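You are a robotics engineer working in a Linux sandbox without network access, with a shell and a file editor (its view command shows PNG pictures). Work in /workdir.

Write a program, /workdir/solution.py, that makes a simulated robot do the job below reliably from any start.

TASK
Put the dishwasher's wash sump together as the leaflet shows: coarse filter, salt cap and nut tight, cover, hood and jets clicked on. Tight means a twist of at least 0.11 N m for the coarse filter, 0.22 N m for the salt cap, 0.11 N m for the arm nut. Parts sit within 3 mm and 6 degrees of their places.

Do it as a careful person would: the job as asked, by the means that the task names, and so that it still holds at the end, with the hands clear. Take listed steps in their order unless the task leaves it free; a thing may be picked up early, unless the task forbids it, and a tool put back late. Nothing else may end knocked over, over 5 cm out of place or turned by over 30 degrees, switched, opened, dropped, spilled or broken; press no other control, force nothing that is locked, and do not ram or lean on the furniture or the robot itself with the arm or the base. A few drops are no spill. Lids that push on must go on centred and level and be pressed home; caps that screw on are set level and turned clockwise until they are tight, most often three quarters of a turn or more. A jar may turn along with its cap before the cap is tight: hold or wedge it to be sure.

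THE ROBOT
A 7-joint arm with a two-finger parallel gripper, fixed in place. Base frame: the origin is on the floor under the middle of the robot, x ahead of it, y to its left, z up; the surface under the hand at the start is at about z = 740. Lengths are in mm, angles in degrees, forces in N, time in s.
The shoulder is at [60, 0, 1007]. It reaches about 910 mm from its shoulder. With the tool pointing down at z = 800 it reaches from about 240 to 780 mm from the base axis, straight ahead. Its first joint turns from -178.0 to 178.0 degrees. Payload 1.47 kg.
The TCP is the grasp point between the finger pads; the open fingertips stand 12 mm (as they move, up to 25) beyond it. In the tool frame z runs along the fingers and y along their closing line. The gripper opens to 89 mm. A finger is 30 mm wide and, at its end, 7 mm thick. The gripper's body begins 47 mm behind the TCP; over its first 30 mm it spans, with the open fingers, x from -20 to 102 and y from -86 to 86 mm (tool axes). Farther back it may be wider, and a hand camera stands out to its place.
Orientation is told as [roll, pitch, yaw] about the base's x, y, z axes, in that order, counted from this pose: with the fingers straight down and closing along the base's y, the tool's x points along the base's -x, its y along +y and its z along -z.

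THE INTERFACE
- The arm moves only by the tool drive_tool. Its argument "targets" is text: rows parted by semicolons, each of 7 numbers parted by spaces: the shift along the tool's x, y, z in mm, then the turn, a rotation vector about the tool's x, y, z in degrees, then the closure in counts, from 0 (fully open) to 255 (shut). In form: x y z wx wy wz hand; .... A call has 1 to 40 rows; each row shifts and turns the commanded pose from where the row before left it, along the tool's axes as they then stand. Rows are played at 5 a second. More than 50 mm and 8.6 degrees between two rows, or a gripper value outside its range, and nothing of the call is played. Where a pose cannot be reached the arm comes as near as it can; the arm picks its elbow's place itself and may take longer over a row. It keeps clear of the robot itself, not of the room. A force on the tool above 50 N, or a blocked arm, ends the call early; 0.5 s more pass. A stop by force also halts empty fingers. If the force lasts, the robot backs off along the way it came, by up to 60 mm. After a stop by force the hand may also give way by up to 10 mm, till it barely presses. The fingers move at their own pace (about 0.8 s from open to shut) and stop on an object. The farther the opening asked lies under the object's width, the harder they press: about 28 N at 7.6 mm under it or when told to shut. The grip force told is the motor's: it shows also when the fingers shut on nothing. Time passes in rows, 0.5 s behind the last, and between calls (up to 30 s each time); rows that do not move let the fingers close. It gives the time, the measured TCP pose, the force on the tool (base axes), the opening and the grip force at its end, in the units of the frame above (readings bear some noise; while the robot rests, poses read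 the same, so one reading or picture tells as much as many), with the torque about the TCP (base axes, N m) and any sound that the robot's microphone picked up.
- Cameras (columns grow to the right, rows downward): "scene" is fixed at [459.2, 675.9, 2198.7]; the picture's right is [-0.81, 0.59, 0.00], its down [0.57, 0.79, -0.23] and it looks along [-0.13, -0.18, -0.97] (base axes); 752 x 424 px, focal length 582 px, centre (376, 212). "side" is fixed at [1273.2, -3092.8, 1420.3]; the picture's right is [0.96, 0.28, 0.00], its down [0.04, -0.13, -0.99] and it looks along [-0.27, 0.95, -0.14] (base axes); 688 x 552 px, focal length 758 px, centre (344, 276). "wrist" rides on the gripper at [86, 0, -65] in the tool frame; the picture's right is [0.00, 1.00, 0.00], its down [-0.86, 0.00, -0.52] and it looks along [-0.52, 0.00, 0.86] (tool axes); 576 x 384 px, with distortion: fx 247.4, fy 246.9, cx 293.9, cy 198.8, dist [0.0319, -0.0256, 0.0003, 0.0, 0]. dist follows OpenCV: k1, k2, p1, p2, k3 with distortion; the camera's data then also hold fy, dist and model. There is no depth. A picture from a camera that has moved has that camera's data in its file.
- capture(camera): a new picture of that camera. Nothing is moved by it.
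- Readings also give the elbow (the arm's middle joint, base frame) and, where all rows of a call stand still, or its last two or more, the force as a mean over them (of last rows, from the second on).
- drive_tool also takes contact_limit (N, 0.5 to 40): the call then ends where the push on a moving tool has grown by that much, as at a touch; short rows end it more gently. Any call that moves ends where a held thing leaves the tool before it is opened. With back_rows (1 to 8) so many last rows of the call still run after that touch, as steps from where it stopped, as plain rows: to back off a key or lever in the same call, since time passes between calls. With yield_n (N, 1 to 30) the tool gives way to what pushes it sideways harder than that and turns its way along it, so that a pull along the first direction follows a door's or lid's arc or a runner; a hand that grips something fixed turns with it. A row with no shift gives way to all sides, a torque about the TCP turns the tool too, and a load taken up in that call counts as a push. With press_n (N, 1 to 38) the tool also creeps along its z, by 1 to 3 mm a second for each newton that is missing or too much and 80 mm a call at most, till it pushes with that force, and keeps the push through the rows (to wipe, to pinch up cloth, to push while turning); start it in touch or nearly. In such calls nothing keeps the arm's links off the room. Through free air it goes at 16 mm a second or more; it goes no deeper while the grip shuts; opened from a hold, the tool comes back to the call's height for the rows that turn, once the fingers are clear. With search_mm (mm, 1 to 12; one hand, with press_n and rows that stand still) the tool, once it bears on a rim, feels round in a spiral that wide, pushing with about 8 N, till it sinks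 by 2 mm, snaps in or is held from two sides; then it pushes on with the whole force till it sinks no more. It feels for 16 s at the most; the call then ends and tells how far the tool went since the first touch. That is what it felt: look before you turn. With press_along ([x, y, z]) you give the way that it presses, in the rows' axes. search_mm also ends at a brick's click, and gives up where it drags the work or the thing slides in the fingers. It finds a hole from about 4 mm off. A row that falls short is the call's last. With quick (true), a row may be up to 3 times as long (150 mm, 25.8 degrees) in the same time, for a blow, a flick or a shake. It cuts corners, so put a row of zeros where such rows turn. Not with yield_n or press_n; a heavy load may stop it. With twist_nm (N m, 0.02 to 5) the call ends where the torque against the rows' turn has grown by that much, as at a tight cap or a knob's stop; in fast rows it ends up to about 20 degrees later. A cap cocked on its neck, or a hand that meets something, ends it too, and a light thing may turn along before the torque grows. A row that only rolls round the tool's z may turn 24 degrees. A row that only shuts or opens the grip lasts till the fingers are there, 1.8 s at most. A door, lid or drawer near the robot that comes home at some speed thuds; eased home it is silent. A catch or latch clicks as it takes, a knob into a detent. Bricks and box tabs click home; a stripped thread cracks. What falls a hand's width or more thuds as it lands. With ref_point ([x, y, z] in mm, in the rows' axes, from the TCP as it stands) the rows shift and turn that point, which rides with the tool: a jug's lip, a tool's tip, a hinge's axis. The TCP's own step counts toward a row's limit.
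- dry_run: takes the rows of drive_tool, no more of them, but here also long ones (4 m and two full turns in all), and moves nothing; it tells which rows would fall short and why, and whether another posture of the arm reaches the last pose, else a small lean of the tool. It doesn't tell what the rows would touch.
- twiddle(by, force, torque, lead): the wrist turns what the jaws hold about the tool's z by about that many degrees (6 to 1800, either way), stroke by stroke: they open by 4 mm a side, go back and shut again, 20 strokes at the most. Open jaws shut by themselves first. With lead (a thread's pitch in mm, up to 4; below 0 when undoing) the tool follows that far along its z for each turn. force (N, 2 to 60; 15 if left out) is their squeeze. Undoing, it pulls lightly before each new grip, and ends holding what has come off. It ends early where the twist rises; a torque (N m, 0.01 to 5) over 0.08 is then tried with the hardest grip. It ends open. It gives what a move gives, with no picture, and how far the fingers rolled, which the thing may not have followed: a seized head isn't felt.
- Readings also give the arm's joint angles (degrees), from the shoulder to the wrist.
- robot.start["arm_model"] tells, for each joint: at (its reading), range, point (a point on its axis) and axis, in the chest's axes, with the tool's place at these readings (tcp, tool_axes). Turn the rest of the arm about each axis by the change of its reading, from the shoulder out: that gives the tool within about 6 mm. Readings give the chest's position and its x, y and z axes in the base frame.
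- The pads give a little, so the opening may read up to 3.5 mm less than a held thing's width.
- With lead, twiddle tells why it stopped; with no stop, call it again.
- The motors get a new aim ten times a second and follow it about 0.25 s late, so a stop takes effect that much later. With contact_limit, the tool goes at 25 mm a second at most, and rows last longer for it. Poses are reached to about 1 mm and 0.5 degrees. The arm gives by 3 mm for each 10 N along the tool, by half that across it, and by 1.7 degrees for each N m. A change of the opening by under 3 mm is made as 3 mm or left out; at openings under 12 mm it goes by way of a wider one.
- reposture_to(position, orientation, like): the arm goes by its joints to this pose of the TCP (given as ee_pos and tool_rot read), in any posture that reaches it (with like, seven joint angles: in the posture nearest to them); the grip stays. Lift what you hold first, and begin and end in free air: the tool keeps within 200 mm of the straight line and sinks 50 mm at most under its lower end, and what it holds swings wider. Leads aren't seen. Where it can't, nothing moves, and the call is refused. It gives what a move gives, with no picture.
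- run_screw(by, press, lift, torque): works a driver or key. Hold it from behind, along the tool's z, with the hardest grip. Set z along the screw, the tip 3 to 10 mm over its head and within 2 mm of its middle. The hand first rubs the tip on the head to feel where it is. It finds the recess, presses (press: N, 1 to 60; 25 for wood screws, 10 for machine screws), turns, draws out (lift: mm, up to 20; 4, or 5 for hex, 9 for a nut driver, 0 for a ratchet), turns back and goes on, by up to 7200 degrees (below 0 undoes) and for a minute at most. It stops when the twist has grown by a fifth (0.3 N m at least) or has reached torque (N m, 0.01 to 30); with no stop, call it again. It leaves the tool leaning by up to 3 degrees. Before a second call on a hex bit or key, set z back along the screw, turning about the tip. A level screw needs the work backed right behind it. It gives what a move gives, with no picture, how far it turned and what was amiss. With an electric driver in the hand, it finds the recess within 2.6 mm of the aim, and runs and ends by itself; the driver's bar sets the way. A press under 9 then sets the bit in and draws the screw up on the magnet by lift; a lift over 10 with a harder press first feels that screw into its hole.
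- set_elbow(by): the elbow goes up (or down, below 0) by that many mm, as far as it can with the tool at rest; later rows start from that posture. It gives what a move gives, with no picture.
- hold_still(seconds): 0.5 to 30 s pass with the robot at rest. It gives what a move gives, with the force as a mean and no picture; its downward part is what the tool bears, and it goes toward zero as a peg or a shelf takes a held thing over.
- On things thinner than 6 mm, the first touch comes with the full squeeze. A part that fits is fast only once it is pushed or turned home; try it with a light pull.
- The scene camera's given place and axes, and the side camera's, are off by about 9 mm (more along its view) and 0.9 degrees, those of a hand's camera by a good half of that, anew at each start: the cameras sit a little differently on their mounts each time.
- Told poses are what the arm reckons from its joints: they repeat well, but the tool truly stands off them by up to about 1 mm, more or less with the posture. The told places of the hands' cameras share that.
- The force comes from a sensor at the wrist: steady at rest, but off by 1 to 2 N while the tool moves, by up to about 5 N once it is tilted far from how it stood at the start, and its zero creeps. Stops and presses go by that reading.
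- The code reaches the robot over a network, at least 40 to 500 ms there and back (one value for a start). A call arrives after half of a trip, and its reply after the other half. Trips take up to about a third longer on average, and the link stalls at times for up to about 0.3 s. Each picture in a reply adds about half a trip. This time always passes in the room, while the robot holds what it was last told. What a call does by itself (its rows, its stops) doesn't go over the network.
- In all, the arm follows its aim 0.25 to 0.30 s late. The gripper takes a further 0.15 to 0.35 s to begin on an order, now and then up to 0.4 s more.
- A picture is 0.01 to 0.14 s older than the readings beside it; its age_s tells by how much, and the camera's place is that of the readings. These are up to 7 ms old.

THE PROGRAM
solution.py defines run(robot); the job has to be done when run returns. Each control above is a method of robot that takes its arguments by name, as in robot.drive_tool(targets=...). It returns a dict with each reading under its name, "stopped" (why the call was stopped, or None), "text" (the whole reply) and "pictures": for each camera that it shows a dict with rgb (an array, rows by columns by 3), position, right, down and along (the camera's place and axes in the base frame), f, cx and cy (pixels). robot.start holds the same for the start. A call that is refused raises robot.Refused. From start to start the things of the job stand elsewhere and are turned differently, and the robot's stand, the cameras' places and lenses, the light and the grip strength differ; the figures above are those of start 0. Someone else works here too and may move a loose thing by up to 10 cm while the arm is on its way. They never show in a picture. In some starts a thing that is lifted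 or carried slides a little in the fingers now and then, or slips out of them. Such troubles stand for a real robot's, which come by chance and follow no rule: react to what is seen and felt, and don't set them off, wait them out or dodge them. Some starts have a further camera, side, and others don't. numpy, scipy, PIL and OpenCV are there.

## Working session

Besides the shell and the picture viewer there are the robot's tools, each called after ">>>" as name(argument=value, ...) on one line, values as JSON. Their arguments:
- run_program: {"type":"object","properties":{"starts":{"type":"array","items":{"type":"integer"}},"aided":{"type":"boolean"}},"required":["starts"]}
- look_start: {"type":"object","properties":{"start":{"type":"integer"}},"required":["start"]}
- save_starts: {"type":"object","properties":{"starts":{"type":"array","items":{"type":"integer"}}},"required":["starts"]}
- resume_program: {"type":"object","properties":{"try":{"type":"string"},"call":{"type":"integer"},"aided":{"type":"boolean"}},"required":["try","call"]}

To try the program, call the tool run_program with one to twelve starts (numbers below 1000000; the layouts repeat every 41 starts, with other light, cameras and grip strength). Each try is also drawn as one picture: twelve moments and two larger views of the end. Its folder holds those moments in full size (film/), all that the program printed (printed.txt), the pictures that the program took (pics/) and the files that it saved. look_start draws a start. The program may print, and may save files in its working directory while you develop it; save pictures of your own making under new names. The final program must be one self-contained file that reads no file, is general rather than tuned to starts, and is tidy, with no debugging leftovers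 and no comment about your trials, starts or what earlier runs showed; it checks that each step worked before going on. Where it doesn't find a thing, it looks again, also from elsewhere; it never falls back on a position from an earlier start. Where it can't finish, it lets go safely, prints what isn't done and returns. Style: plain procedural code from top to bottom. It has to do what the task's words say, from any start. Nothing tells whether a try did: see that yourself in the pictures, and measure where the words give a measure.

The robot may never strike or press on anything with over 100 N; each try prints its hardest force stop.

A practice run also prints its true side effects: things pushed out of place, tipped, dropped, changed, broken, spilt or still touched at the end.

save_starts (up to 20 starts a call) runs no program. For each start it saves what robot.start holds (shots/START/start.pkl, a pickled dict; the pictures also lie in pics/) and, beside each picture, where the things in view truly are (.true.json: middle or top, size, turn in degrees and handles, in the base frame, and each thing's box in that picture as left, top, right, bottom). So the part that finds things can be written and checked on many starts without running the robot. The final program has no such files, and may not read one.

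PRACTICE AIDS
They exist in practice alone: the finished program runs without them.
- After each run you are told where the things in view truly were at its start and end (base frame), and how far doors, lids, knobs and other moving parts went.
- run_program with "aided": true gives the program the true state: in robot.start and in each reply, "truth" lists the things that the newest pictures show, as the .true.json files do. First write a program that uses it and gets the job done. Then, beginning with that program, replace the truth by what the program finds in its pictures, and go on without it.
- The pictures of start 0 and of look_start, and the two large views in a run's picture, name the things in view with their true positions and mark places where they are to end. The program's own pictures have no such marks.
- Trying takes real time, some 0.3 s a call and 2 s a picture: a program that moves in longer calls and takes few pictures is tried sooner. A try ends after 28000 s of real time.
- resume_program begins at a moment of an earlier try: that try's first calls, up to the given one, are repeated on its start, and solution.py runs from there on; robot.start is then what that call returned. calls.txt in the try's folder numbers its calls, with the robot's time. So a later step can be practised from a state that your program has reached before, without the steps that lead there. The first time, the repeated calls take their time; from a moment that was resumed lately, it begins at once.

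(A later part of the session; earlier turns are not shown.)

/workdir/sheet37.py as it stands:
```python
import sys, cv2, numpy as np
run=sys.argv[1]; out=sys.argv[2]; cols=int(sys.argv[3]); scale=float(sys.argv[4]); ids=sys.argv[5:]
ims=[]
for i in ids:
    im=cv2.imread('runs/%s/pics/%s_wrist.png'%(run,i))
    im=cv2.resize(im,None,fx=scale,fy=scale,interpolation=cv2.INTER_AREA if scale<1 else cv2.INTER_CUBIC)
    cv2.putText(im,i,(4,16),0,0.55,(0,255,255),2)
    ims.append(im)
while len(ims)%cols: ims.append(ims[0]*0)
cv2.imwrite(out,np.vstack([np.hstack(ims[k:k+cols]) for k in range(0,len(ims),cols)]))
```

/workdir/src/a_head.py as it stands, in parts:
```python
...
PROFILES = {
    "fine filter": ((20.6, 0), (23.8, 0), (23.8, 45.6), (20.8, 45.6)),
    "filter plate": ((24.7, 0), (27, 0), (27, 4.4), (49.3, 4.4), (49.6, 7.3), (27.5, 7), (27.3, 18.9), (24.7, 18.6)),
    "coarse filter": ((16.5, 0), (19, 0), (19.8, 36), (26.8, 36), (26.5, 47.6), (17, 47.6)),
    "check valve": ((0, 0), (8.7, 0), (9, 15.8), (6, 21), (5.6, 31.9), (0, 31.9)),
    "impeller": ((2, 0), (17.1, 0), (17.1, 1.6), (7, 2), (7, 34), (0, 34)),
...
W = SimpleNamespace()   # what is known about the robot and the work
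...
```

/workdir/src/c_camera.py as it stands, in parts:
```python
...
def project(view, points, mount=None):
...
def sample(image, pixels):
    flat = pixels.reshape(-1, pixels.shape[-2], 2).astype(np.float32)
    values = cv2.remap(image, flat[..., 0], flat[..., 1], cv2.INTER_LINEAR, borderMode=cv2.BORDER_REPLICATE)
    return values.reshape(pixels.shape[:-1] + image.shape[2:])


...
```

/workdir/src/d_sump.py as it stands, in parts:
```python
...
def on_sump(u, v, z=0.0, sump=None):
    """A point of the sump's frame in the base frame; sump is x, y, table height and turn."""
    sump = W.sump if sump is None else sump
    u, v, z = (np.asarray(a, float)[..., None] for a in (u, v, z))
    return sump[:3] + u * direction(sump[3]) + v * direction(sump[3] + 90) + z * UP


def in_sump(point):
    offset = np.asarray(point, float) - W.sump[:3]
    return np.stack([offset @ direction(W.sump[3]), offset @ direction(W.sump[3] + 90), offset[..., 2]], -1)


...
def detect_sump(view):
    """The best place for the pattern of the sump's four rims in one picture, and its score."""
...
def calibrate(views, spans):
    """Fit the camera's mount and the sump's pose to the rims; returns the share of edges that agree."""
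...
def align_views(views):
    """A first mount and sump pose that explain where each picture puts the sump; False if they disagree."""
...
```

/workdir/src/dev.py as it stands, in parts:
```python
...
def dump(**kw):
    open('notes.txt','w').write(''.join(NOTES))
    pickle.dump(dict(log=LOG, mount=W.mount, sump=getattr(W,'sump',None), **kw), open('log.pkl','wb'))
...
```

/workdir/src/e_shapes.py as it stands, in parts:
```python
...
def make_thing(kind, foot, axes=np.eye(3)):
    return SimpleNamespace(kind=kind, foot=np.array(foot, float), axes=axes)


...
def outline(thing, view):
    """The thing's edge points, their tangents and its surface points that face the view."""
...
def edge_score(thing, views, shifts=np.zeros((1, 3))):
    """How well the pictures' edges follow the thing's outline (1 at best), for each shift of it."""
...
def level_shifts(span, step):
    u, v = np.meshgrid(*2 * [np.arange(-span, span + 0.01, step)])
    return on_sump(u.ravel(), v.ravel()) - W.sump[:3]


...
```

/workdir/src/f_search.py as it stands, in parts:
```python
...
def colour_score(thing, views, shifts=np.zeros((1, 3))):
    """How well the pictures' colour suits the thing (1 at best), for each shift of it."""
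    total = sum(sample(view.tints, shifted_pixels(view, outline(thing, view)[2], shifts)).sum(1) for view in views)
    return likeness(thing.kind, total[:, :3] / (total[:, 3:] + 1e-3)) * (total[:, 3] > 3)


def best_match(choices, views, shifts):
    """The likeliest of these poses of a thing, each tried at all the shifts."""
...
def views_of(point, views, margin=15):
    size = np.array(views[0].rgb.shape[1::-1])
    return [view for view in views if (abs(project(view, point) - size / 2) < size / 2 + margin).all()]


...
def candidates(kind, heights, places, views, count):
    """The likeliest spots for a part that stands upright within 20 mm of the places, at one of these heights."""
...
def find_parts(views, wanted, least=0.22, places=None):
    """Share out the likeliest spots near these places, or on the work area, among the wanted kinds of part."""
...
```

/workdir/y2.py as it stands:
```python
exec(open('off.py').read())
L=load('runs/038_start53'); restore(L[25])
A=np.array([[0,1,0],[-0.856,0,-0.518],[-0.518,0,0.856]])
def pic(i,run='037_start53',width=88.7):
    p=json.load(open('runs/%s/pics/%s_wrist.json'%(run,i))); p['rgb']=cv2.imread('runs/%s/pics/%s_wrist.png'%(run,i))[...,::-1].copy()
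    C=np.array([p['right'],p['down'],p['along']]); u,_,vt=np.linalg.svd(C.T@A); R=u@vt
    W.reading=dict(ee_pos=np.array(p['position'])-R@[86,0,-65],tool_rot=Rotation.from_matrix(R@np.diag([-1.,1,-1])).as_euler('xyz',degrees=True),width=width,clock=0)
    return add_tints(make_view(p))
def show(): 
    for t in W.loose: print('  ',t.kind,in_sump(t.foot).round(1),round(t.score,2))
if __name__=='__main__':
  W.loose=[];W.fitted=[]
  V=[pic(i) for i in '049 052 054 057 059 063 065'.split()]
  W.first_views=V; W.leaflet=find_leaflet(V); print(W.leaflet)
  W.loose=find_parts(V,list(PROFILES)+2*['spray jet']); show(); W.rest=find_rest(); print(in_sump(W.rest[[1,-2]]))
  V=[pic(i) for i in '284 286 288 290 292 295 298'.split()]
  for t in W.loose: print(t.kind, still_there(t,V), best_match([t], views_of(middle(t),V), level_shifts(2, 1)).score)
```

>>> run_program(starts=[40,112,113,114,115,116,117,118,119,120])

```text
start 40: the program ran to its end; ended at 984 s after 618 calls; force stops 0; side effects: none; picture: runs/045_start40/film.png
truly, at the start (base frame, mm): fine filter middle [375.0, 628.0, 763.0], turned 100.0 degrees; filter plate middle [199.0, 537.0, 749.0], turned 129.0 degrees; pump impeller middle [625.0, 425.0, 757.0], turned -28.0 degrees; pump seal middle [681.0, 266.0, 751.0], turned -35.0 degrees; check valve middle [563.0, 66.0, 756.0], turned -92.0 degrees; salt seal middle [632.0, 196.0, 751.0], turned -35.0 degrees; bearing ring middle [589.0, 135.0, 751.0], turned -35.0 degrees; spray arm middle [318.0, 347.0, 752.0], turned -40.0 degrees; coarse filter middle [523.0, 514.0, 764.0], turned -17.0 degrees; pump cover middle [332.0, 493.0, 753.0], turned 56.0 degrees; valve hood middle [698.0, 169.0, 754.0], turned 55.0 degrees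; salt cap middle [570.0, 264.0, 750.0], turned -27.0 degrees; arm nut middle [517.0, 223.0, 749.0], turned -114.0 degrees; spray jet middle [724.0, 211.0, 748.0], turned 33.0 degrees; spray jet middle [615.0, 342.0, 748.0], turned -52.0 degrees; prong tip middle [612.0, 21.0, 749.0], turned -45.0 degrees
truly, at the end (base frame, mm): fine filter middle [417.0, 437.0, 775.0], turned -160.0 degrees; filter plate middle [416.0, 438.0, 788.0], turned -135.0 degrees; pump seal middle [442.0, 348.0, 764.0], turned -9.0 degrees; spray arm middle [491.0, 410.0, 840.0], turned -44.0 degrees; coarse filter middle [416.0, 436.0, 786.0], turned -6.0 degrees; pump cover middle [443.0, 348.0, 779.0], turned 15.0 degrees; valve hood middle [480.0, 305.0, 775.0], turned -145.0 degrees; salt cap middle [535.0, 371.0, 780.0], turned -13.0 degrees; arm nut middle [491.0, 410.0, 856.0], turned 133.0 degrees; spray jet middle [398.0, 498.0, 852.0], turned 122.0 degrees; spray jet middle [584.0, 322.0, 852.0], turned 30.0 degrees; spray jet middle [439.0, 460.0, 852.0], turned 154.0 degrees; ring rest middle [635.0, 200.0, 744.0], turned -35.0 degrees
Trying again: the fingers missed the filter plate.
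The coarse filter is tight: 0.20 N m after 356 degrees.
The salt cap is tight: 0.48 N m after 724 degrees.
The arm nut is tight: 0.18 N m after 2152 degrees.
The sump is put together.

start 112: the program ran to its end; ended at 1113 s after 652 calls; force stops 0; side effects: none; picture: runs/045_start112/film.png
truly, at the start (base frame, mm): fine filter middle [188.0, 746.0, 763.0], turned -103.0 degrees; filter plate middle [58.0, 543.0, 749.0], turned -54.0 degrees; pump impeller middle [372.0, 552.0, 757.0], turned -95.0 degrees; pump seal middle [584.0, 349.0, 751.0], turned -48.0 degrees; check valve middle [373.0, 170.0, 756.0], turned 145.0 degrees; salt seal middle [521.0, 292.0, 751.0], turned -48.0 degrees; bearing ring middle [465.0, 242.0, 751.0], turned -48.0 degrees; spray arm middle [258.0, 330.0, 752.0], turned -46.0 degrees; coarse filter middle [441.0, 504.0, 764.0], turned 138.0 degrees; pump cover middle [273.0, 650.0, 753.0], turned -46.0 degrees; valve hood middle [202.0, 296.0, 754.0], turned 106.0 degrees; salt cap middle [443.0, 347.0, 750.0], turned -66.0 degrees; arm nut middle [625.0, 410.0, 749.0], turned 11.0 degrees; spray jet middle [510.0, 365.0, 748.0], turned -50.0 degrees; spray jet middle [401.0, 269.0, 748.0], turned 118.0 degrees; spray jet middle [405.0, 193.0, 748.0], turned 27.0 degrees
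truly, at the end (base frame, mm): fine filter middle [275.0, 507.0, 775.0], turned -8.0 degrees; filter plate middle [275.0, 507.0, 788.0], turned 33.0 degrees; pump impeller middle [302.0, 419.0, 769.0], turned 149.0 degrees; pump seal middle [301.0, 418.0, 764.0], turned -54.0 degrees; check valve middle [339.0, 376.0, 768.0], turned -49.0 degrees; salt seal middle [394.0, 443.0, 768.0], turned 49.0 degrees; bearing ring middle [350.0, 481.0, 826.0], turned -45.0 degrees; spray arm middle [350.0, 481.0, 840.0], turned -45.0 degrees; coarse filter middle [275.0, 507.0, 786.0], turned 170.0 degrees; pump cover middle [301.0, 419.0, 779.0], turned -78.0 degrees; valve hood middle [339.0, 375.0, 775.0], turned 127.0 degrees; salt cap middle [394.0, 442.0, 780.0], turned -45.0 degrees; arm nut middle [349.0, 481.0, 856.0], turned 15.0 degrees; spray jet middle [298.0, 531.0, 852.0], turned -72.0 degrees; spray jet middle [258.0, 570.0, 852.0], turned 145.0 degrees; spray jet middle [441.0, 391.0, 852.0], turned 22.0 degrees
Trying again: the fingers missed the filter plate.
The coarse filter is tight: 0.18 N m after 350 degrees.
The salt cap is tight: 0.35 N m after 728 degrees.
Trying again: the spray arm slipped out of the fingers.
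The arm nut is tight: 0.19 N m after 2412 degrees.
The sump is put together.

start 113: the program ran to its end; ended at 1015 s after 643 calls; force stops 0; side effects: none; picture: runs/045_start113/film.png
truly, at the start (base frame, mm): fine filter middle [107.0, 707.0, 763.0], turned 144.0 degrees; filter plate middle [-21.0, 565.0, 749.0], turned 33.0 degrees; pump impeller middle [152.0, 759.0, 757.0], turned -140.0 degrees; pump seal middle [409.0, 290.0, 751.0], turned -35.0 degrees; check valve middle [371.0, 139.0, 756.0], turned 170.0 degrees; salt seal middle [360.0, 220.0, 751.0], turned -35.0 degrees; bearing ring middle [317.0, 159.0, 751.0], turned -35.0 degrees; spray arm middle [132.0, 377.0, 752.0], turned -45.0 degrees; coarse filter middle [228.0, 643.0, 764.0], turned 136.0 degrees; pump cover middle [99.0, 600.0, 753.0], turned -36.0 degrees; valve hood middle [298.0, 300.0, 754.0], turned 120.0 degrees; salt cap middle [324.0, 542.0, 750.0], turned 131.0 degrees; arm nut middle [391.0, 457.0, 749.0], turned 58.0 degrees; spray jet middle [535.0, 333.0, 748.0], turned 124.0 degrees; spray jet middle [91.0, 351.0, 748.0], turned 36.0 degrees; spray jet middle [141.0, 287.0, 748.0], turned 140.0 degrees
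truly, at the end (base frame, mm): fine filter middle [204.0, 508.0, 775.0], turned -124.0 degrees; filter plate middle [204.0, 508.0, 788.0], turned 5.0 degrees; pump seal middle [230.0, 419.0, 764.0], turned -1.0 degrees; spray arm middle [279.0, 481.0, 840.0], turned -45.0 degrees; coarse filter middle [204.0, 507.0, 786.0], turned 144.0 degrees; pump cover middle [231.0, 419.0, 779.0], turned -72.0 degrees; valve hood middle [268.0, 375.0, 775.0], turned 152.0 degrees; salt cap middle [323.0, 442.0, 780.0], turned 69.0 degrees; arm nut middle [279.0, 481.0, 856.0], turned -165.0 degrees; spray jet middle [188.0, 571.0, 852.0], turned 84.0 degrees; spray jet middle [228.0, 531.0, 852.0], turned -169.0 degrees; spray jet middle [370.0, 390.0, 852.0], turned 88.0 degrees; ring rest middle [363.0, 225.0, 744.0], turned -35.0 degrees; sump leaflet middle [450.0, 680.0, 873.0], turned -57.0 degrees; prong tip middle [436.0, 127.0, 749.0], turned -45.0 degrees
The coarse filter is tight: 0.20 N m after 352 degrees.
The salt cap is tight: 0.37 N m after 731 degrees.
The arm nut is tight: 0.20 N m after 2159 degrees.
The sump is put together.

start 114: the program ran to its end; ended at 1044 s after 643 calls; force stops 0; side effects: none; picture: runs/045_start114/film.png
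truly, at the start (base frame, mm): fine filter middle [363.0, 587.0, 763.0], turned -50.0 degrees; filter plate middle [168.0, 483.0, 749.0], turned 132.0 degrees; pump impeller middle [499.0, 455.0, 757.0], turned -150.0 degrees; pump seal middle [610.0, 273.0, 751.0], turned -49.0 degrees; check valve middle [464.0, 211.0, 756.0], turned 33.0 degrees; salt seal middle [546.0, 218.0, 751.0], turned -49.0 degrees; bearing ring middle [489.0, 169.0, 751.0], turned -49.0 degrees; spray arm middle [300.0, 297.0, 752.0], turned -50.0 degrees; coarse filter middle [408.0, 522.0, 764.0], turned -64.0 degrees; pump cover middle [287.0, 507.0, 753.0], turned 145.0 degrees; valve hood middle [493.0, 59.0, 754.0], turned -78.0 degrees; salt cap middle [588.0, 375.0, 750.0], turned 29.0 degrees; arm nut middle [619.0, 150.0, 749.0], turned 155.0 degrees; spray jet middle [450.0, 115.0, 748.0], turned -55.0 degrees; spray jet middle [591.0, 102.0, 748.0], turned 4.0 degrees; spray jet middle [542.0, 39.0, 748.0], turned 108.0 degrees
truly, at the end (base frame, mm): filter plate middle [381.0, 400.0, 788.0], turned 105.0 degrees; pump seal middle [407.0, 313.0, 764.0], turned -2.0 degrees; salt seal middle [499.0, 336.0, 768.0], turned -23.0 degrees; spray arm middle [456.0, 374.0, 840.0], turned -43.0 degrees; coarse filter middle [381.0, 401.0, 786.0], turned -56.0 degrees; pump cover middle [407.0, 313.0, 779.0], turned 100.0 degrees; valve hood middle [445.0, 269.0, 775.0], turned -31.0 degrees; salt cap middle [500.0, 336.0, 780.0], turned 107.0 degrees; arm nut middle [455.0, 375.0, 856.0], turned -127.0 degrees; spray jet middle [403.0, 424.0, 852.0], turned -123.0 degrees; spray jet middle [549.0, 287.0, 852.0], turned -1.0 degrees; spray jet middle [362.0, 462.0, 852.0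], turned -165.0 degrees; ring rest middle [553.0, 224.0, 744.0], turned -49.0 degrees; sump leaflet middle [626.0, 595.0, 873.0], turned -55.0 degrees
The coarse filter is tight: 0.19 N m after 351 degrees.
The salt cap is tight: 0.50 N m after 729 degrees.
The arm nut is tight: 0.18 N m after 2150 degrees.
Trying again: the spray jet is not where it was.
The sump is put together.

start 115: the program ran to its end; ended at 1183 s after 742 calls; force stops 0; side effects: none; picture: runs/045_start115/film.png
truly, at the start (base frame, mm): fine filter middle [579.0, 99.0, 763.0], turned -22.0 degrees; filter plate middle [305.0, 220.0, 749.0], turned 32.0 degrees; pump impeller middle [440.0, 142.0, 757.0], turned 33.0 degrees; pump seal middle [563.0, -286.0, 751.0], turned -90.0 degrees; check valve middle [648.0, -378.0, 756.0], turned -46.0 degrees; salt seal middle [478.0, -287.0, 751.0], turned -90.0 degrees; bearing ring middle [403.0, -287.0, 751.0], turned -90.0 degrees; spray arm middle [306.0, -24.0, 752.0], turned -91.0 degrees; coarse filter middle [564.0, 3.0, 764.0], turned 73.0 degrees; pump cover middle [486.0, 227.0, 753.0], turned -11.0 degrees; valve hood middle [602.0, -76.0, 754.0], turned 26.0 degrees; salt cap middle [572.0, -187.0, 750.0], turned -67.0 degrees; arm nut middle [287.0, -310.0, 749.0], turned 68.0 degrees; spray jet middle [360.0, 93.0, 748.0], turned -26.0 degrees; spray jet middle [346.0, -354.0, 748.0], turned 68.0 degrees; spray jet middle [583.0, -359.0, 748.0], turned 54.0 degrees
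truly, at the end (base frame, mm): filter plate middle [454.0, 13.0, 788.0], turned 0.0 degrees; pump impeller middle [409.0, -67.0, 769.0], turned -17.0 degrees; pump seal middle [408.0, -67.0, 764.0], turned -92.0 degrees; spray arm middle [487.0, -57.0, 840.0], turned -90.0 degrees; coarse filter middle [453.0, 14.0, 786.0], turned 81.0 degrees; pump cover middle [409.0, -67.0, 779.0], turned -74.0 degrees; valve hood middle [405.0, -124.0, 775.0], turned 35.0 degrees; salt cap middle [491.0, -116.0, 780.0], turned -48.0 degrees; arm nut middle [487.0, -57.0, 856.0], turned 160.0 degrees; spray jet middle [360.0, 93.0, 748.0], turned -26.0 degrees; spray jet middle [487.0, 15.0, 852.0], turned -81.0 degrees; spray jet middle [487.0, -185.0, 852.0], turned 48.0 degrees; sump leaflet middle [742.0, -93.0, 873.0], turned -88.0 degrees; ring rest middle [481.0, -288.0, 744.0], turned -88.0 degrees
The coarse filter is tight: 0.18 N m after 353 degrees.
The salt cap is tight: 0.42 N m after 726 degrees.
The arm nut is tight: 0.21 N m after 2151 degrees.
Stopped: the spray jet was not found. Not fitted: spray jet.

start 116: the program ran to its end; ended at 2418 s after 1192 calls; force stops 0; side effects: none; picture: runs/045_start116/film.png
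truly, at the start (base frame, mm): fine filter middle [238.0, 501.0, 763.0], turned 104.0 degrees; filter plate middle [134.0, 404.0, 749.0], turned 178.0 degrees; pump impeller middle [422.0, 461.0, 757.0], turned -111.0 degrees; pump seal middle [691.0, 240.0, 751.0], turned -47.0 degrees; check valve middle [454.0, 100.0, 756.0], turned 30.0 degrees; salt seal middle [629.0, 181.0, 751.0], turned -47.0 degrees; bearing ring middle [575.0, 130.0, 751.0], turned -47.0 degrees; spray arm middle [295.0, 185.0, 752.0], turned -21.0 degrees; coarse filter middle [349.0, 512.0, 764.0], turned -42.0 degrees; pump cover middle [280.0, 624.0, 753.0], turned -45.0 degrees; valve hood middle [702.0, 167.0, 754.0], turned -134.0 degrees; salt cap middle [556.0, 220.0, 750.0], turned 152.0 degrees; arm nut middle [511.0, 63.0, 749.0], turned 6.0 degrees; spray jet middle [472.0, 156.0, 748.0], turned 131.0 degrees; spray jet middle [538.0, 332.0, 748.0], turned 76.0 degrees
truly, at the end (base frame, mm): fine filter middle [345.0, 365.0, 775.0], turned -176.0 degrees; filter plate middle [346.0, 366.0, 788.0], turned 148.0 degrees; pump impeller middle [372.0, 277.0, 769.0], turned -137.0 degrees; pump seal middle [371.0, 277.0, 764.0], turned -150.0 degrees; spray arm middle [420.0, 339.0, 840.0], turned -44.0 degrees; coarse filter middle [346.0, 366.0, 786.0], turned -40.0 degrees; pump cover middle [372.0, 277.0, 779.0], turned -85.0 degrees; valve hood middle [409.0, 234.0, 775.0], turned 47.0 degrees; salt cap middle [465.0, 301.0, 780.0], turned -129.0 degrees; arm nut middle [420.0, 339.0, 856.0], turned -90.0 degrees; spray jet middle [512.0, 250.0, 852.0], turned 128.0 degrees; spray jet middle [369.0, 390.0, 852.0], turned 41.0 degrees; spray jet middle [329.0, 429.0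, 852.0], turned -4.0 degrees; sump leaflet middle [591.0, 528.0, 873.0], turned -38.0 degrees; ring rest middle [632.0, 184.0, 744.0], turned -46.0 degrees
The coarse filter is tight: 0.19 N m after 353 degrees.
The salt cap is tight: 0.52 N m after 728 degrees.
The arm nut is tight: 0.19 N m after 2152 degrees.
Trying again: the spray jet does not go in.
Trying again: the spray jet does not stand up.
Trying again: the spray jet does not stand up.
Trying again: the spray jet did not stay where it was put.
The sump is put together.

start 117: the program ran to its end; ended at 1205 s after 716 calls; force stops 0; side effects: none; picture: runs/045_start117/film.png
truly, at the start (base frame, mm): fine filter middle [227.0, 640.0, 763.0], turned -8.0 degrees; filter plate middle [45.0, 525.0, 749.0], turned -118.0 degrees; pump seal middle [568.0, 363.0, 751.0], turned -45.0 degrees; check valve middle [344.0, 179.0, 756.0], turned -52.0 degrees; salt seal middle [508.0, 303.0, 751.0], turned -45.0 degrees; bearing ring middle [455.0, 250.0, 751.0], turned -45.0 degrees; spray arm middle [217.0, 349.0, 752.0], turned -53.0 degrees; coarse filter middle [480.0, 473.0, 764.0], turned -44.0 degrees; pump cover middle [143.0, 733.0, 753.0], turned 166.0 degrees; valve hood middle [526.0, 227.0, 754.0], turned 138.0 degrees; salt cap middle [693.0, 550.0, 750.0], turned -163.0 degrees; arm nut middle [613.0, 315.0, 749.0], turned 153.0 degrees; spray jet middle [519.0, 415.0, 748.0], turned 103.0 degrees; spray jet middle [392.0, 333.0, 748.0], turned -149.0 degrees; spray jet middle [430.0, 533.0, 748.0], turned -151.0 degrees; prong tip middle [471.0, 92.0, 749.0], turned -45.0 degrees
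truly, at the end (base frame, mm): fine filter middle [275.0, 507.0, 775.0], turned 47.0 degrees; filter plate middle [275.0, 507.0, 788.0], turned -140.0 degrees; spray arm middle [350.0, 481.0, 840.0], turned -45.0 degrees; coarse filter middle [275.0, 507.0, 786.0], turned -11.0 degrees; pump cover middle [301.0, 419.0, 779.0], turned 138.0 degrees; valve hood middle [339.0, 375.0, 775.0], turned -41.0 degrees; salt cap middle [394.0, 442.0, 780.0], turned 124.0 degrees; arm nut middle [349.0, 481.0, 856.0], turned -136.0 degrees; spray jet middle [258.0, 571.0, 852.0], turned 56.0 degrees; spray jet middle [441.0, 391.0, 852.0], turned -168.0 degrees; spray jet middle [298.0, 531.0, 852.0], turned 71.0 degrees; ring rest middle [512.0, 306.0, 744.0], turned -43.0 degrees; prong tip middle [506.0, 127.0, 749.0], turned -45.0 degrees
The coarse filter is tight: 0.19 N m after 354 degrees.
The salt cap is tight: 0.54 N m after 724 degrees.
The arm nut is tight: 0.19 N m after 2156 degrees.
Trying again: the spray jet does not go in.
Trying again: the fingers met something at the spray jet.
The sump is put together.

start 118: the program ran to its end; ended at 1014 s after 641 calls; force stops 0; side effects: none; picture: runs/045_start118/film.png
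truly, at the start (base frame, mm): fine filter middle [505.0, 175.0, 763.0], turned 34.0 degrees; filter plate middle [322.0, 243.0, 749.0], turned -104.0 degrees; pump impeller middle [580.0, 147.0, 757.0], turned 85.0 degrees; pump seal middle [593.0, -245.0, 751.0], turned -98.0 degrees; check valve middle [262.0, 22.0, 756.0], turned -4.0 degrees; salt seal middle [509.0, -233.0, 751.0], turned -98.0 degrees; bearing ring middle [435.0, -222.0, 751.0], turned -98.0 degrees; spray arm middle [313.0, 5.0, 752.0], turned -90.0 degrees; coarse filter middle [564.0, 50.0, 764.0], turned 111.0 degrees; pump cover middle [539.0, 270.0, 753.0], turned -98.0 degrees; valve hood middle [573.0, -126.0, 754.0], turned 23.0 degrees; salt cap middle [461.0, -314.0, 750.0], turned -87.0 degrees; arm nut middle [338.0, -315.0, 749.0], turned -93.0 degrees; spray jet middle [271.0, -253.0, 748.0], turned 47.0 degrees; spray jet middle [365.0, 48.0, 748.0], turned 143.0 degrees; spray jet middle [300.0, -196.0, 748.0], turned 37.0 degrees
truly, at the end (base frame, mm): fine filter middle [452.0, 64.0, 775.0], turned 117.0 degrees; filter plate middle [453.0, 64.0, 788.0], turned -16.0 degrees; pump seal middle [409.0, -17.0, 764.0], turned -32.0 degrees; spray arm middle [487.0, -8.0, 840.0], turned -89.0 degrees; coarse filter middle [453.0, 64.0, 786.0], turned 125.0 degrees; pump cover middle [409.0, -17.0, 779.0], turned -152.0 degrees; valve hood middle [405.0, -74.0, 775.0], turned 45.0 degrees; salt cap middle [491.0, -66.0, 780.0], turned 141.0 degrees; arm nut middle [487.0, -7.0, 856.0], turned -178.0 degrees; spray jet middle [486.0, 64.0, 852.0], turned -101.0 degrees; spray jet middle [485.0, 120.0, 852.0], turned 116.0 degrees; spray jet middle [489.0, -135.0, 852.0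], turned 48.0 degrees; sump leaflet middle [725.0, 131.0, 873.0], turned -89.0 degrees; ring rest middle [515.0, -234.0, 744.0], turned -98.0 degrees
Trying again: the filter plate is not where it was.
The coarse filter is tight: 0.18 N m after 350 degrees.
The salt cap is tight: 0.35 N m after 725 degrees.
The arm nut is tight: 0.19 N m after 2156 degrees.
The sump is put together.

start 119: the program ran to its end; ended at 1016 s after 621 calls; force stops 0; side effects: none; picture: runs/045_start119/film.png
truly, at the start (base frame, mm): fine filter middle [210.0, 776.0, 763.0], turned -47.0 degrees; filter plate middle [35.0, 544.0, 749.0], turned -149.0 degrees; pump impeller middle [227.0, 642.0, 757.0], turned 81.0 degrees; pump seal middle [527.0, 329.0, 751.0], turned -48.0 degrees; check valve middle [282.0, 573.0, 756.0], turned 46.0 degrees; salt seal middle [464.0, 271.0, 751.0], turned -48.0 degrees; bearing ring middle [409.0, 221.0, 751.0], turned -48.0 degrees; spray arm middle [181.0, 354.0, 752.0], turned -47.0 degrees; coarse filter middle [188.0, 579.0, 764.0], turned 54.0 degrees; pump cover middle [74.0, 656.0, 753.0], turned 50.0 degrees; valve hood middle [115.0, 308.0, 754.0], turned -17.0 degrees; salt cap middle [670.0, 371.0, 750.0], turned 150.0 degrees; arm nut middle [462.0, 377.0, 749.0], turned 157.0 degrees; spray jet middle [391.0, 475.0, 748.0], turned -2.0 degrees; spray jet middle [295.0, 180.0, 748.0], turned 142.0 degrees; spray jet middle [444.0, 188.0, 748.0], turned 165.0 degrees
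truly, at the end (base frame, mm): fine filter middle [240.0, 472.0, 775.0], turned 40.0 degrees; filter plate middle [240.0, 472.0, 788.0], turned -172.0 degrees; pump seal middle [266.0, 383.0, 764.0], turned -58.0 degrees; spray arm middle [314.0, 446.0, 840.0], turned -44.0 degrees; coarse filter middle [240.0, 472.0, 786.0], turned 58.0 degrees; pump cover middle [266.0, 383.0, 779.0], turned 12.0 degrees; valve hood middle [303.0, 340.0, 775.0], turned -22.0 degrees; salt cap middle [359.0, 407.0, 780.0], turned 177.0 degrees; arm nut middle [314.0, 445.0, 856.0], turned -65.0 degrees; spray jet middle [262.0, 496.0, 852.0], turned -90.0 degrees; spray jet middle [405.0, 356.0, 852.0], turned 130.0 degrees; spray jet middle [222.0, 535.0, 852.0], turned -157.0 degrees; ring rest middle [468.0, 275.0, 744.0], turned -48.0 degrees; sump leaflet middle [482.0, 629.0, 873.0], turned -40.0 degrees
The coarse filter is tight: 0.19 N m after 353 degrees.
The salt cap is tight: 0.39 N m after 729 degrees.
The arm nut is tight: 0.18 N m after 2152 degrees.
The sump is put together.

start 120: the program ran to its end; ended at 1276 s after 656 calls; force stops 0; side effects: none; picture: runs/045_start120/film.png
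truly, at the start (base frame, mm): fine filter middle [688.0, 452.0, 763.0], turned -27.0 degrees; filter plate middle [464.0, 356.0, 749.0], turned 90.0 degrees; pump impeller middle [630.0, 293.0, 757.0], turned 174.0 degrees; pump seal middle [637.0, -111.0, 751.0], turned -76.0 degrees; check valve middle [358.0, -22.0, 756.0], turned 74.0 degrees; salt seal middle [554.0, -131.0, 751.0], turned -76.0 degrees; bearing ring middle [482.0, -149.0, 751.0], turned -76.0 degrees; spray arm middle [359.0, 166.0, 752.0], turned -91.0 degrees; coarse filter middle [561.0, 391.0, 764.0], turned 4.0 degrees; pump cover middle [336.0, 382.0, 753.0], turned 59.0 degrees; valve hood middle [658.0, 3.0, 754.0], turned -46.0 degrees; salt cap middle [422.0, -35.0, 750.0], turned -144.0 degrees; arm nut middle [312.0, -58.0, 749.0], turned 106.0 degrees; spray jet middle [332.0, -161.0, 748.0], turned 141.0 degrees; spray jet middle [377.0, -162.0, 748.0], turned -130.0 degrees; spray jet middle [636.0, 176.0, 748.0], turned 136.0 degrees
truly, at the end (base frame, mm): fine filter middle [504.0, 215.0, 775.0], turned 69.0 degrees; filter plate middle [503.0, 214.0, 788.0], turned 72.0 degrees; spray arm middle [537.0, 143.0, 840.0], turned -90.0 degrees; coarse filter middle [503.0, 214.0, 786.0], turned 2.0 degrees; pump cover middle [459.0, 133.0, 779.0], turned 1.0 degrees; valve hood middle [455.0, 76.0, 775.0], turned -18.0 degrees; salt cap middle [541.0, 84.0, 780.0], turned 171.0 degrees; arm nut middle [537.0, 143.0, 856.0], turned -176.0 degrees; spray jet middle [537.0, 215.0, 852.0], turned -7.0 degrees; spray jet middle [536.0, 15.0, 852.0], turned -124.0 degrees; spray jet middle [538.0, 271.0, 852.0], turned 140.0 degrees; sump leaflet middle [814.0, 178.0, 873.0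], turned -91.0 degrees; ring rest middle [558.0, -130.0, 744.0], turned -76.0 degrees
The coarse filter is tight: 0.19 N m after 354 degrees.
The salt cap is tight: 0.35 N m after 771 degrees.
Trying again: the fingers missed the spray arm.
The arm nut is tight: 0.19 N m after 2155 degrees.
The sump is put together.
```

```bash
cd /workdir; ls runs/045_start115/pics | grep wrist.png | sed 's/_wrist.png//' | tr '\n' ' '; echo; grep capture runs/045_start115/calls.txt | awk '{printf "%s(%s) ",$1,$2}' | tail -c 1200
```

```text
000 004 008 010 014 016 020 024 026 029 031 035 037 042 044 051 055 060 064 068 074 077 082 093 099 101 111 118 122 133 143 146 157 180 184 197 204 210 220 227 229 238 246 251 255 259 270 287 293 304 319 322 330 338 343 348 353 358 364 372 374 384 441 444 452 461 463 472 479 480 486 497 555 560 568 590 602 625 628 632 636 639 644 647 650 654 657 660 662 665 668 671 673 676 678 682 686 689 695 698 703 712 717 727 729 732 735 737 740 743 745 750 752 755 759 762 766 771 773 777 787 793 
 34(59.0) 36(61.8) 42(71.3) 45(74.6) 49(79.2) 53(83.7) 56(86.9) 61(92.5) 64(95.1) 68(127.4) 77(142.3) 82(154.8) 84(157.0) 92(169.3) 98(179.3) 102(183.4) 112(198.9) 120(225.0) 123(227.3) 133(240.0) 153(279.2) 157(285.4) 169(306.0) 175(316.1) 181(322.1) 190(334.3) 196(344.9) 198(347.1) 207(359.8) 214(369.0) 219(373.8) 223(378.1) 227(382.7) 237(397.2) 253(417.4) 259(423.7) 269(438.5) 283(456.1) 286(462.4) 294(474.3) 301(482.5) 306(487.3) 311(492.3) 316(497.2) 321(502.1) 326(507.0) 334(518.5) 336(520.0) 345(532.8) 400(620.5) 402(622.9) 410(634.7) 419(648.4) 421(651.8) 429(664.5) 436(675.7) 437(675.9) 443(684.2) 453(698.7) 509(807.5) 513(812.3) 521(824.2) 543(851.8) 554(869.9) 577(899.1) 579(901.1) 583(905.7) 587(910.2) 590(913.5) 595(919.1) 598(921.6) 601(931.2) 605(939.4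) 608(944.0) 610(954.2) 612(957.6) 615(962.2) 618(971.2) 621(975.7) 623(979.1) 626(984.4) 628(986.5) 632(991.0) 636(995.8) 639(999.3) 644(1004.8) 646(1006.3) 651(1015.2) 660(1032.8) 665(1044.5) 674(1063.3) 676(1066.8) 679(1071.3) 682(1080.7) 684(1084.1) 687(1088.8) 690(1098.1) 692(1102.4) 697(1109.4) 699(1115.0) 701(1117.8) 705(1122.4) 708(1125.7) 712(1130.8) 717(1136.4) 719(1138.0) 723(1144.7) 733(1162.0) 739(1176.4) 
```

View /workdir/runs/045_start115/film.png

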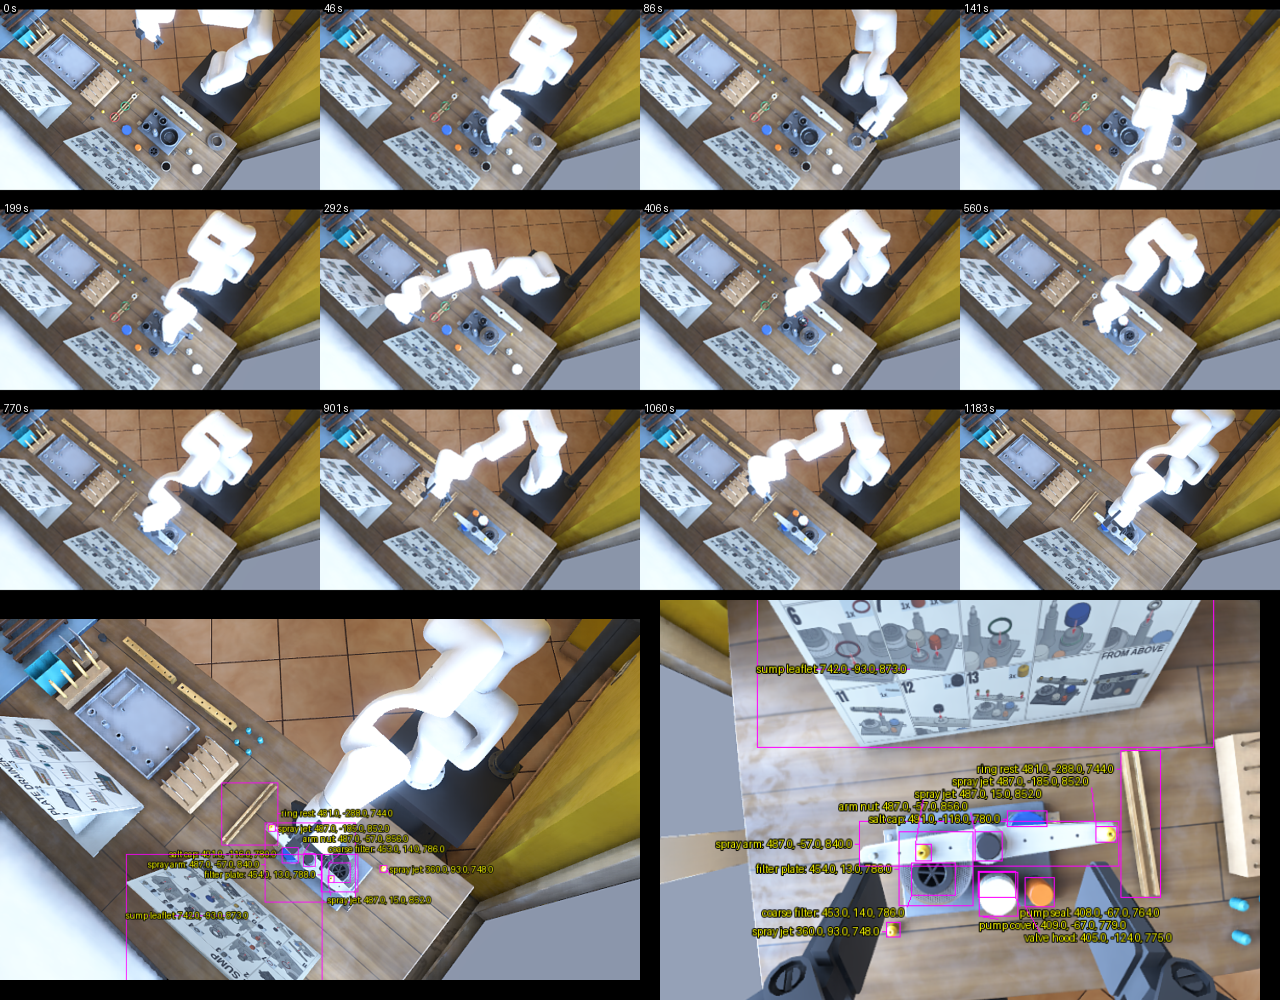

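```bash
cd /workdir; cat > y9.py <<'E'
exec(open('y2.py').read().split("if __name__")[0])
def setup(R):
    ids=sorted(f.split('/')[-1][:-10] for f in glob.glob('runs/%s/pics/*_wrist.png'%R))
    ids.sort(key=int)
    W.mount=np.zeros(6)
    for k in range(1,6):
        s=detect_sump(pic(ids[k],R))
        if s[0]>0.45: break
    W.sump=s[1]
    V=[pic(i,R) for i in ids[k+1:k+7]]; align_views(V); calibrate(V,(4,3,2,1.5))
    V+=[pic(i,R) for i in ids[k+7:k+13]]; print(calibrate(V,(3,2,1.5,1.5)),W.sump,W.mount)
    W.loose=[];W.fitted=[];W.blocked=[];W.rails=None;W.held=None
    return ids,ids[k+13:k+20]
if __name__=='__main__':
    R='045_start115'
    ids,first=setup(R); print(first)
    pickle.dump((W.sump,W.mount),open('s115.pkl','wb'))
    print(in_sump([360,93,748]))
    for S in (first,'625 628 632 636 639 644 647'.split()):
        V=[pic(i,R) for i in S]; print([v.table.round(2).tolist() for v in V])
        u,v=np.mgrid[-200:281:40, -360:341:40].reshape(2, -1)
        for t in candidates('spray jet',(0,),on_sump(u,v)[(abs(u) > 55) | (abs(v) > 90)],V,10): print(in_sump(t.foot).round(),round(t.score,2))
        t=make_thing('spray jet',[360,93,740]); near=views_of(t.foot,V)
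        t=best_match([t],near,level_shifts(4,0.5))
        for w in near:
            px=project(w,outline(t,w)[2]); c=sample(w.tints,px).sum(0)
            print(S[V.index(w)] if 0 else '',project(w,t.foot).round(),edge_score(t,[w]).round(2),colour_score(t,[w]).round(2),(c[:3]/(c[3]+1e-3)).round(2),c[3])
        print(colour_score(t,near),edge_score(t,near))
E
timeout 550 python y9.py
```

```text
0.7225694444444445 [452.76752368 -40.42495555 739.99880108  -0.00883469] [-0.31080347  1.08998661 -0.49622306 -3.66043283 -0.22208804 -7.84418708]
['051', '055', '060', '064', '068', '074', '077']
[-92.78809597 133.41064973   8.00119892]
[[5.0, 0.09000000357627869, -0.019999999552965164], [4.980000019073486, 0.15000000596046448, -0.019999999552965164], [4.869999885559082, 0.009999999776482582, -0.019999999552965164], [5.139999866485596, 0.11999999731779099, -0.009999999776482582], [5.179999828338623, 0.10999999940395355, -0.009999999776482582], [4.980000019073486, 0.029999999329447746, -0.019999999552965164], [4.869999885559082, 0.03999999910593033, -0.019999999552965164]]
[ 130. -319.    0.] 0.68
[-107. -313.    0.] 0.63
[-105. -298.    0.] 0.02
[-101. -310.    0.] 0.02
[ -99. -300.    0.] -0.05
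 [  1. 191.] [0.18] [0.] [0. 0. 0.] 0.0
 [  8. 344.] [0.42] [0.09] [-0.33  0.52  0.21] 6.375
 [203. 339.] [0.15] [0.] [-0.42  0.7   0.2 ] 2.0
 [399. 350.] [0.6] [0.07] [0.2  0.21 0.12] 39.0
 [397. 186.] [0.59] [0.02] [0.24 0.12 0.07] 39.0
 [193. 188.] [0.44] [0.34] [0.23 0.41 0.17] 39.0
 [164. 268.] [0.51] [0.15] [0.42 0.33 0.14] 29.265625
[0.12932176] [0.58125983]
[[4.920000076293945, 0.10999999940395355, -0.019999999552965164], [5.039999961853027, 0.1599999964237213, -0.009999999776482582], [5.070000171661377, 0.10000000149011612, -0.009999999776482582], [5.21999979019165, 0.15000000596046448, -0.0], [5.25, 0.15000000596046448, -0.0], [5.070000171661377, 0.05999999865889549, -0.019999999552965164], [5.090000152587891, 0.10999999940395355, -0.009999999776482582]]
 [  1. 191.] [0.13] [0.] [0. 0. 0.] 0.0
 [  8. 344.] [0.43] [0.04] [-0.28  0.33  0.14] 6.5
 [201. 339.] [0.06] [0.] [-0.44  0.31  0.07] 0.6875
 [399. 349.] [0.55] [0.06] [0.16 0.17 0.13] 39.0
 [396. 186.] [0.61] [0.01] [0.19 0.06 0.07] 39.0
 [193. 188.] [0.46] [0.33] [0.09 0.42 0.18] 39.0
 [163. 269.] [0.48] [0.09] [0.27 0.2  0.14] 29.65625
[0.08656353] [0.57979447]
```

```bash
cd /workdir; python - <<'E'
import cv2,numpy as np
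P=[('060',(203,339)),('064',(399,350)),('068',(397,186)),('074',(193,188)),('077',(164,268))]
ims=[]
for i,(x,y) in P:
    I=cv2.imread('runs/045_start115/pics/%s_wrist.png'%i); I=cv2.copyMakeBorder(I,40,40,40,40,0)
    c=I[y:y+80,x:x+80]; ims.append(cv2.resize(c,None,fx=3.6,fy=3.6,interpolation=cv2.INTER_CUBIC)); print(i,c[36:42,37:43].reshape(-1,3).mean(0),c[5:15,5:15].reshape(-1,3).mean(0))
top=np.hstack(ims)
a=np.hstack([cv2.resize(cv2.imread('runs/045_start115/pics/%s_wrist.png'%i),(720,480)) for i in ('068','074')])
cv2.imwrite('m.png',np.vstack([top,a]))
E
```

```text
060 [47.5        54.08333333 57.        ] [91.96 73.82 63.19]
064 [128.94444444 226.72222222 238.22222222] [152.97 174.36 195.35]
068 [237.11111111 246.25       254.08333333] [159.43 181.73 204.51]
074 [ 83.19444444 168.30555556 189.91666667] [201.63 197.8  204.61]
077 [ 37.27777778 114.72222222 137.80555556] [199.49 190.72 194.37]
```

View /workdir/m.png

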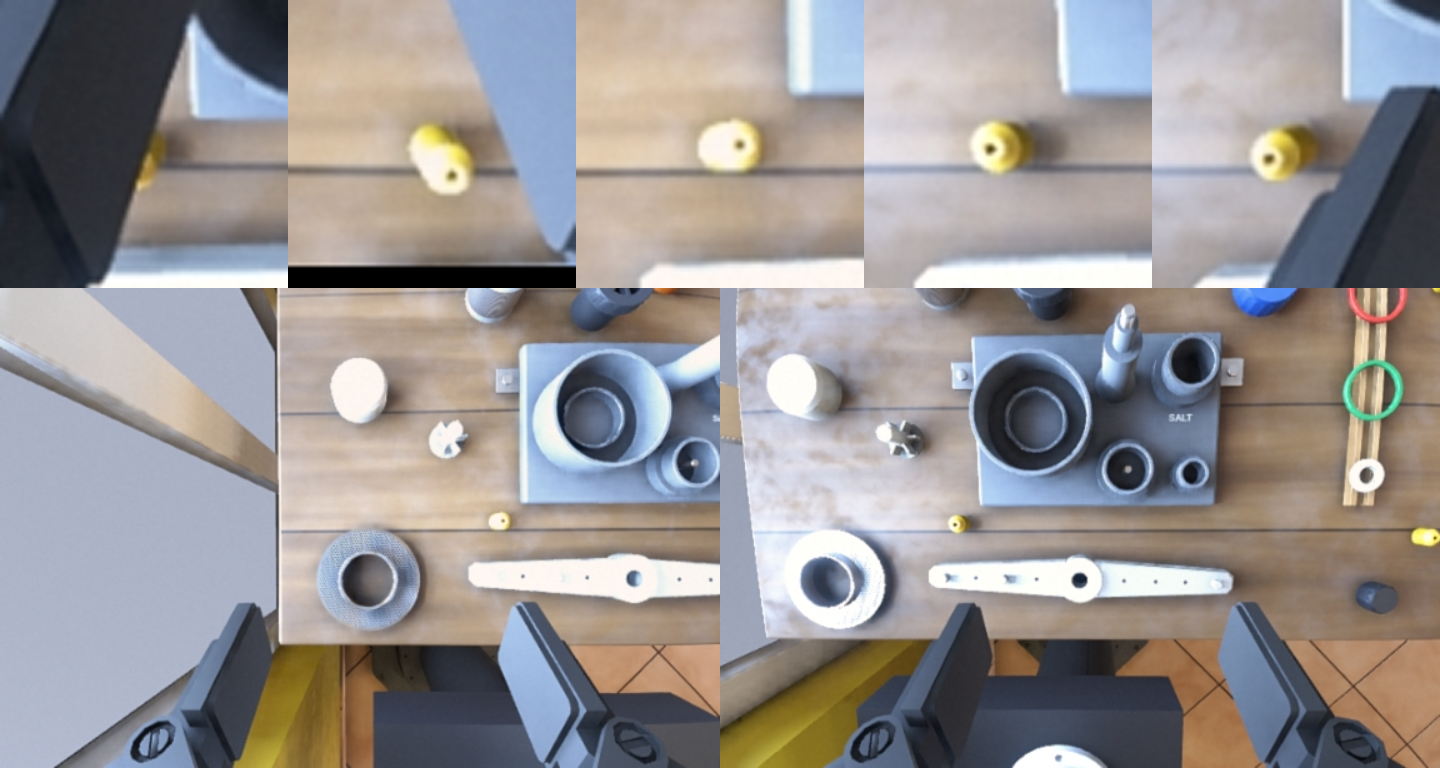

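```bash
cd /workdir; nproc; free -g | head -2; cat > y10.py <<'E'
import os
os.environ['OMP_NUM_THREADS']='1'; os.environ['OPENBLAS_NUM_THREADS']='1'
exec(open('y9.py').read().split("if __name__=='__main__':\n    R=")[0])
cv2.setNumThreads(1)
os.makedirs('cache',exist_ok=True)
runs=sorted(glob.glob('runs/03[789]_*')+glob.glob('runs/04[01345]_*'))
seen={}
for d in runs: seen[int(d.split('start')[1])]=d
todo=[d for s,d in sorted(seen.items())][int(sys.argv[1])::int(sys.argv[2])]
for d in todo:
    R=d.split('/')[1]; s=R.split('start')[1]
    if os.path.exists('cache/%s.pkl'%s): continue
    try:
        ids,first=setup(R)
        V=[pic(i,R) for i in first]
        found=find_parts(V,list(PROFILES)+2*['spray jet'])
        pickle.dump(dict(R=R,first=first,sump=W.sump,mount=W.mount,found=[(t.kind,t.foot,t.axes,t.score) for t in found]),open('cache/%s.pkl'%s,'wb'))
        print(R,len(found),flush=True)
    except Exception as e: print(R,'ERR',e,flush=True)
E
for k in 0 1 2; do (timeout 570 python y10.py $k 3 > c$k.log 2>&1 &) ; done; sleep 240; cat c?.log | grep start; ls cache | wc -l
```

```text
2
               total        used        free      shared  buff/cache   available
Mem:               3           0           3           0           0           3
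044_start0 16
044_start4 10
043_start10 16
040_start17 16
040_start1 16
043_start6 16
044_start12 16
040_start18 16
044_start3 16
044_start7 16
044_start14 16
11
```

```bash
cd /workdir; for s in 116 117; do ls runs/045_start$s/pics | grep wrist.png | sed 's/_wrist.png//' | sort -n | awk '$1>540' | tr '\n' ' '; echo; done
```

```text
573 576 586 611 620 639 643 646 666 671 674 692 697 700 719 724 727 747 752 755 773 776 779 797 800 803 812 814 817 820 823 828 830 851 854 857 875 878 881 899 902 905 923 926 929 948 953 956 973 976 979 989 991 994 998 1000 1004 1007 1025 1028 1031 1049 1052 1055 1073 1077 1081 1101 1104 1107 1117 1119 1122 1126 1128 1133 1136 1139 1142 1145 1165 1167 1172 1193 1195 1200 1202 1211 1229 1237 
599 602 610 635 644 665 669 672 679 690 692 694 696 699 702 704 706 717 738 747 
```

```bash
cd /workdir; python sheet37.py 045_start116 m.png 3 0.85 573 576 586 611 620 639 643 646 666 671 674 692; python sheet37.py 045_start117 v/m2.png 3 0.85 599 602 610 635 644 665 669 672 679 692 706 717
```

```text
(no output)
```

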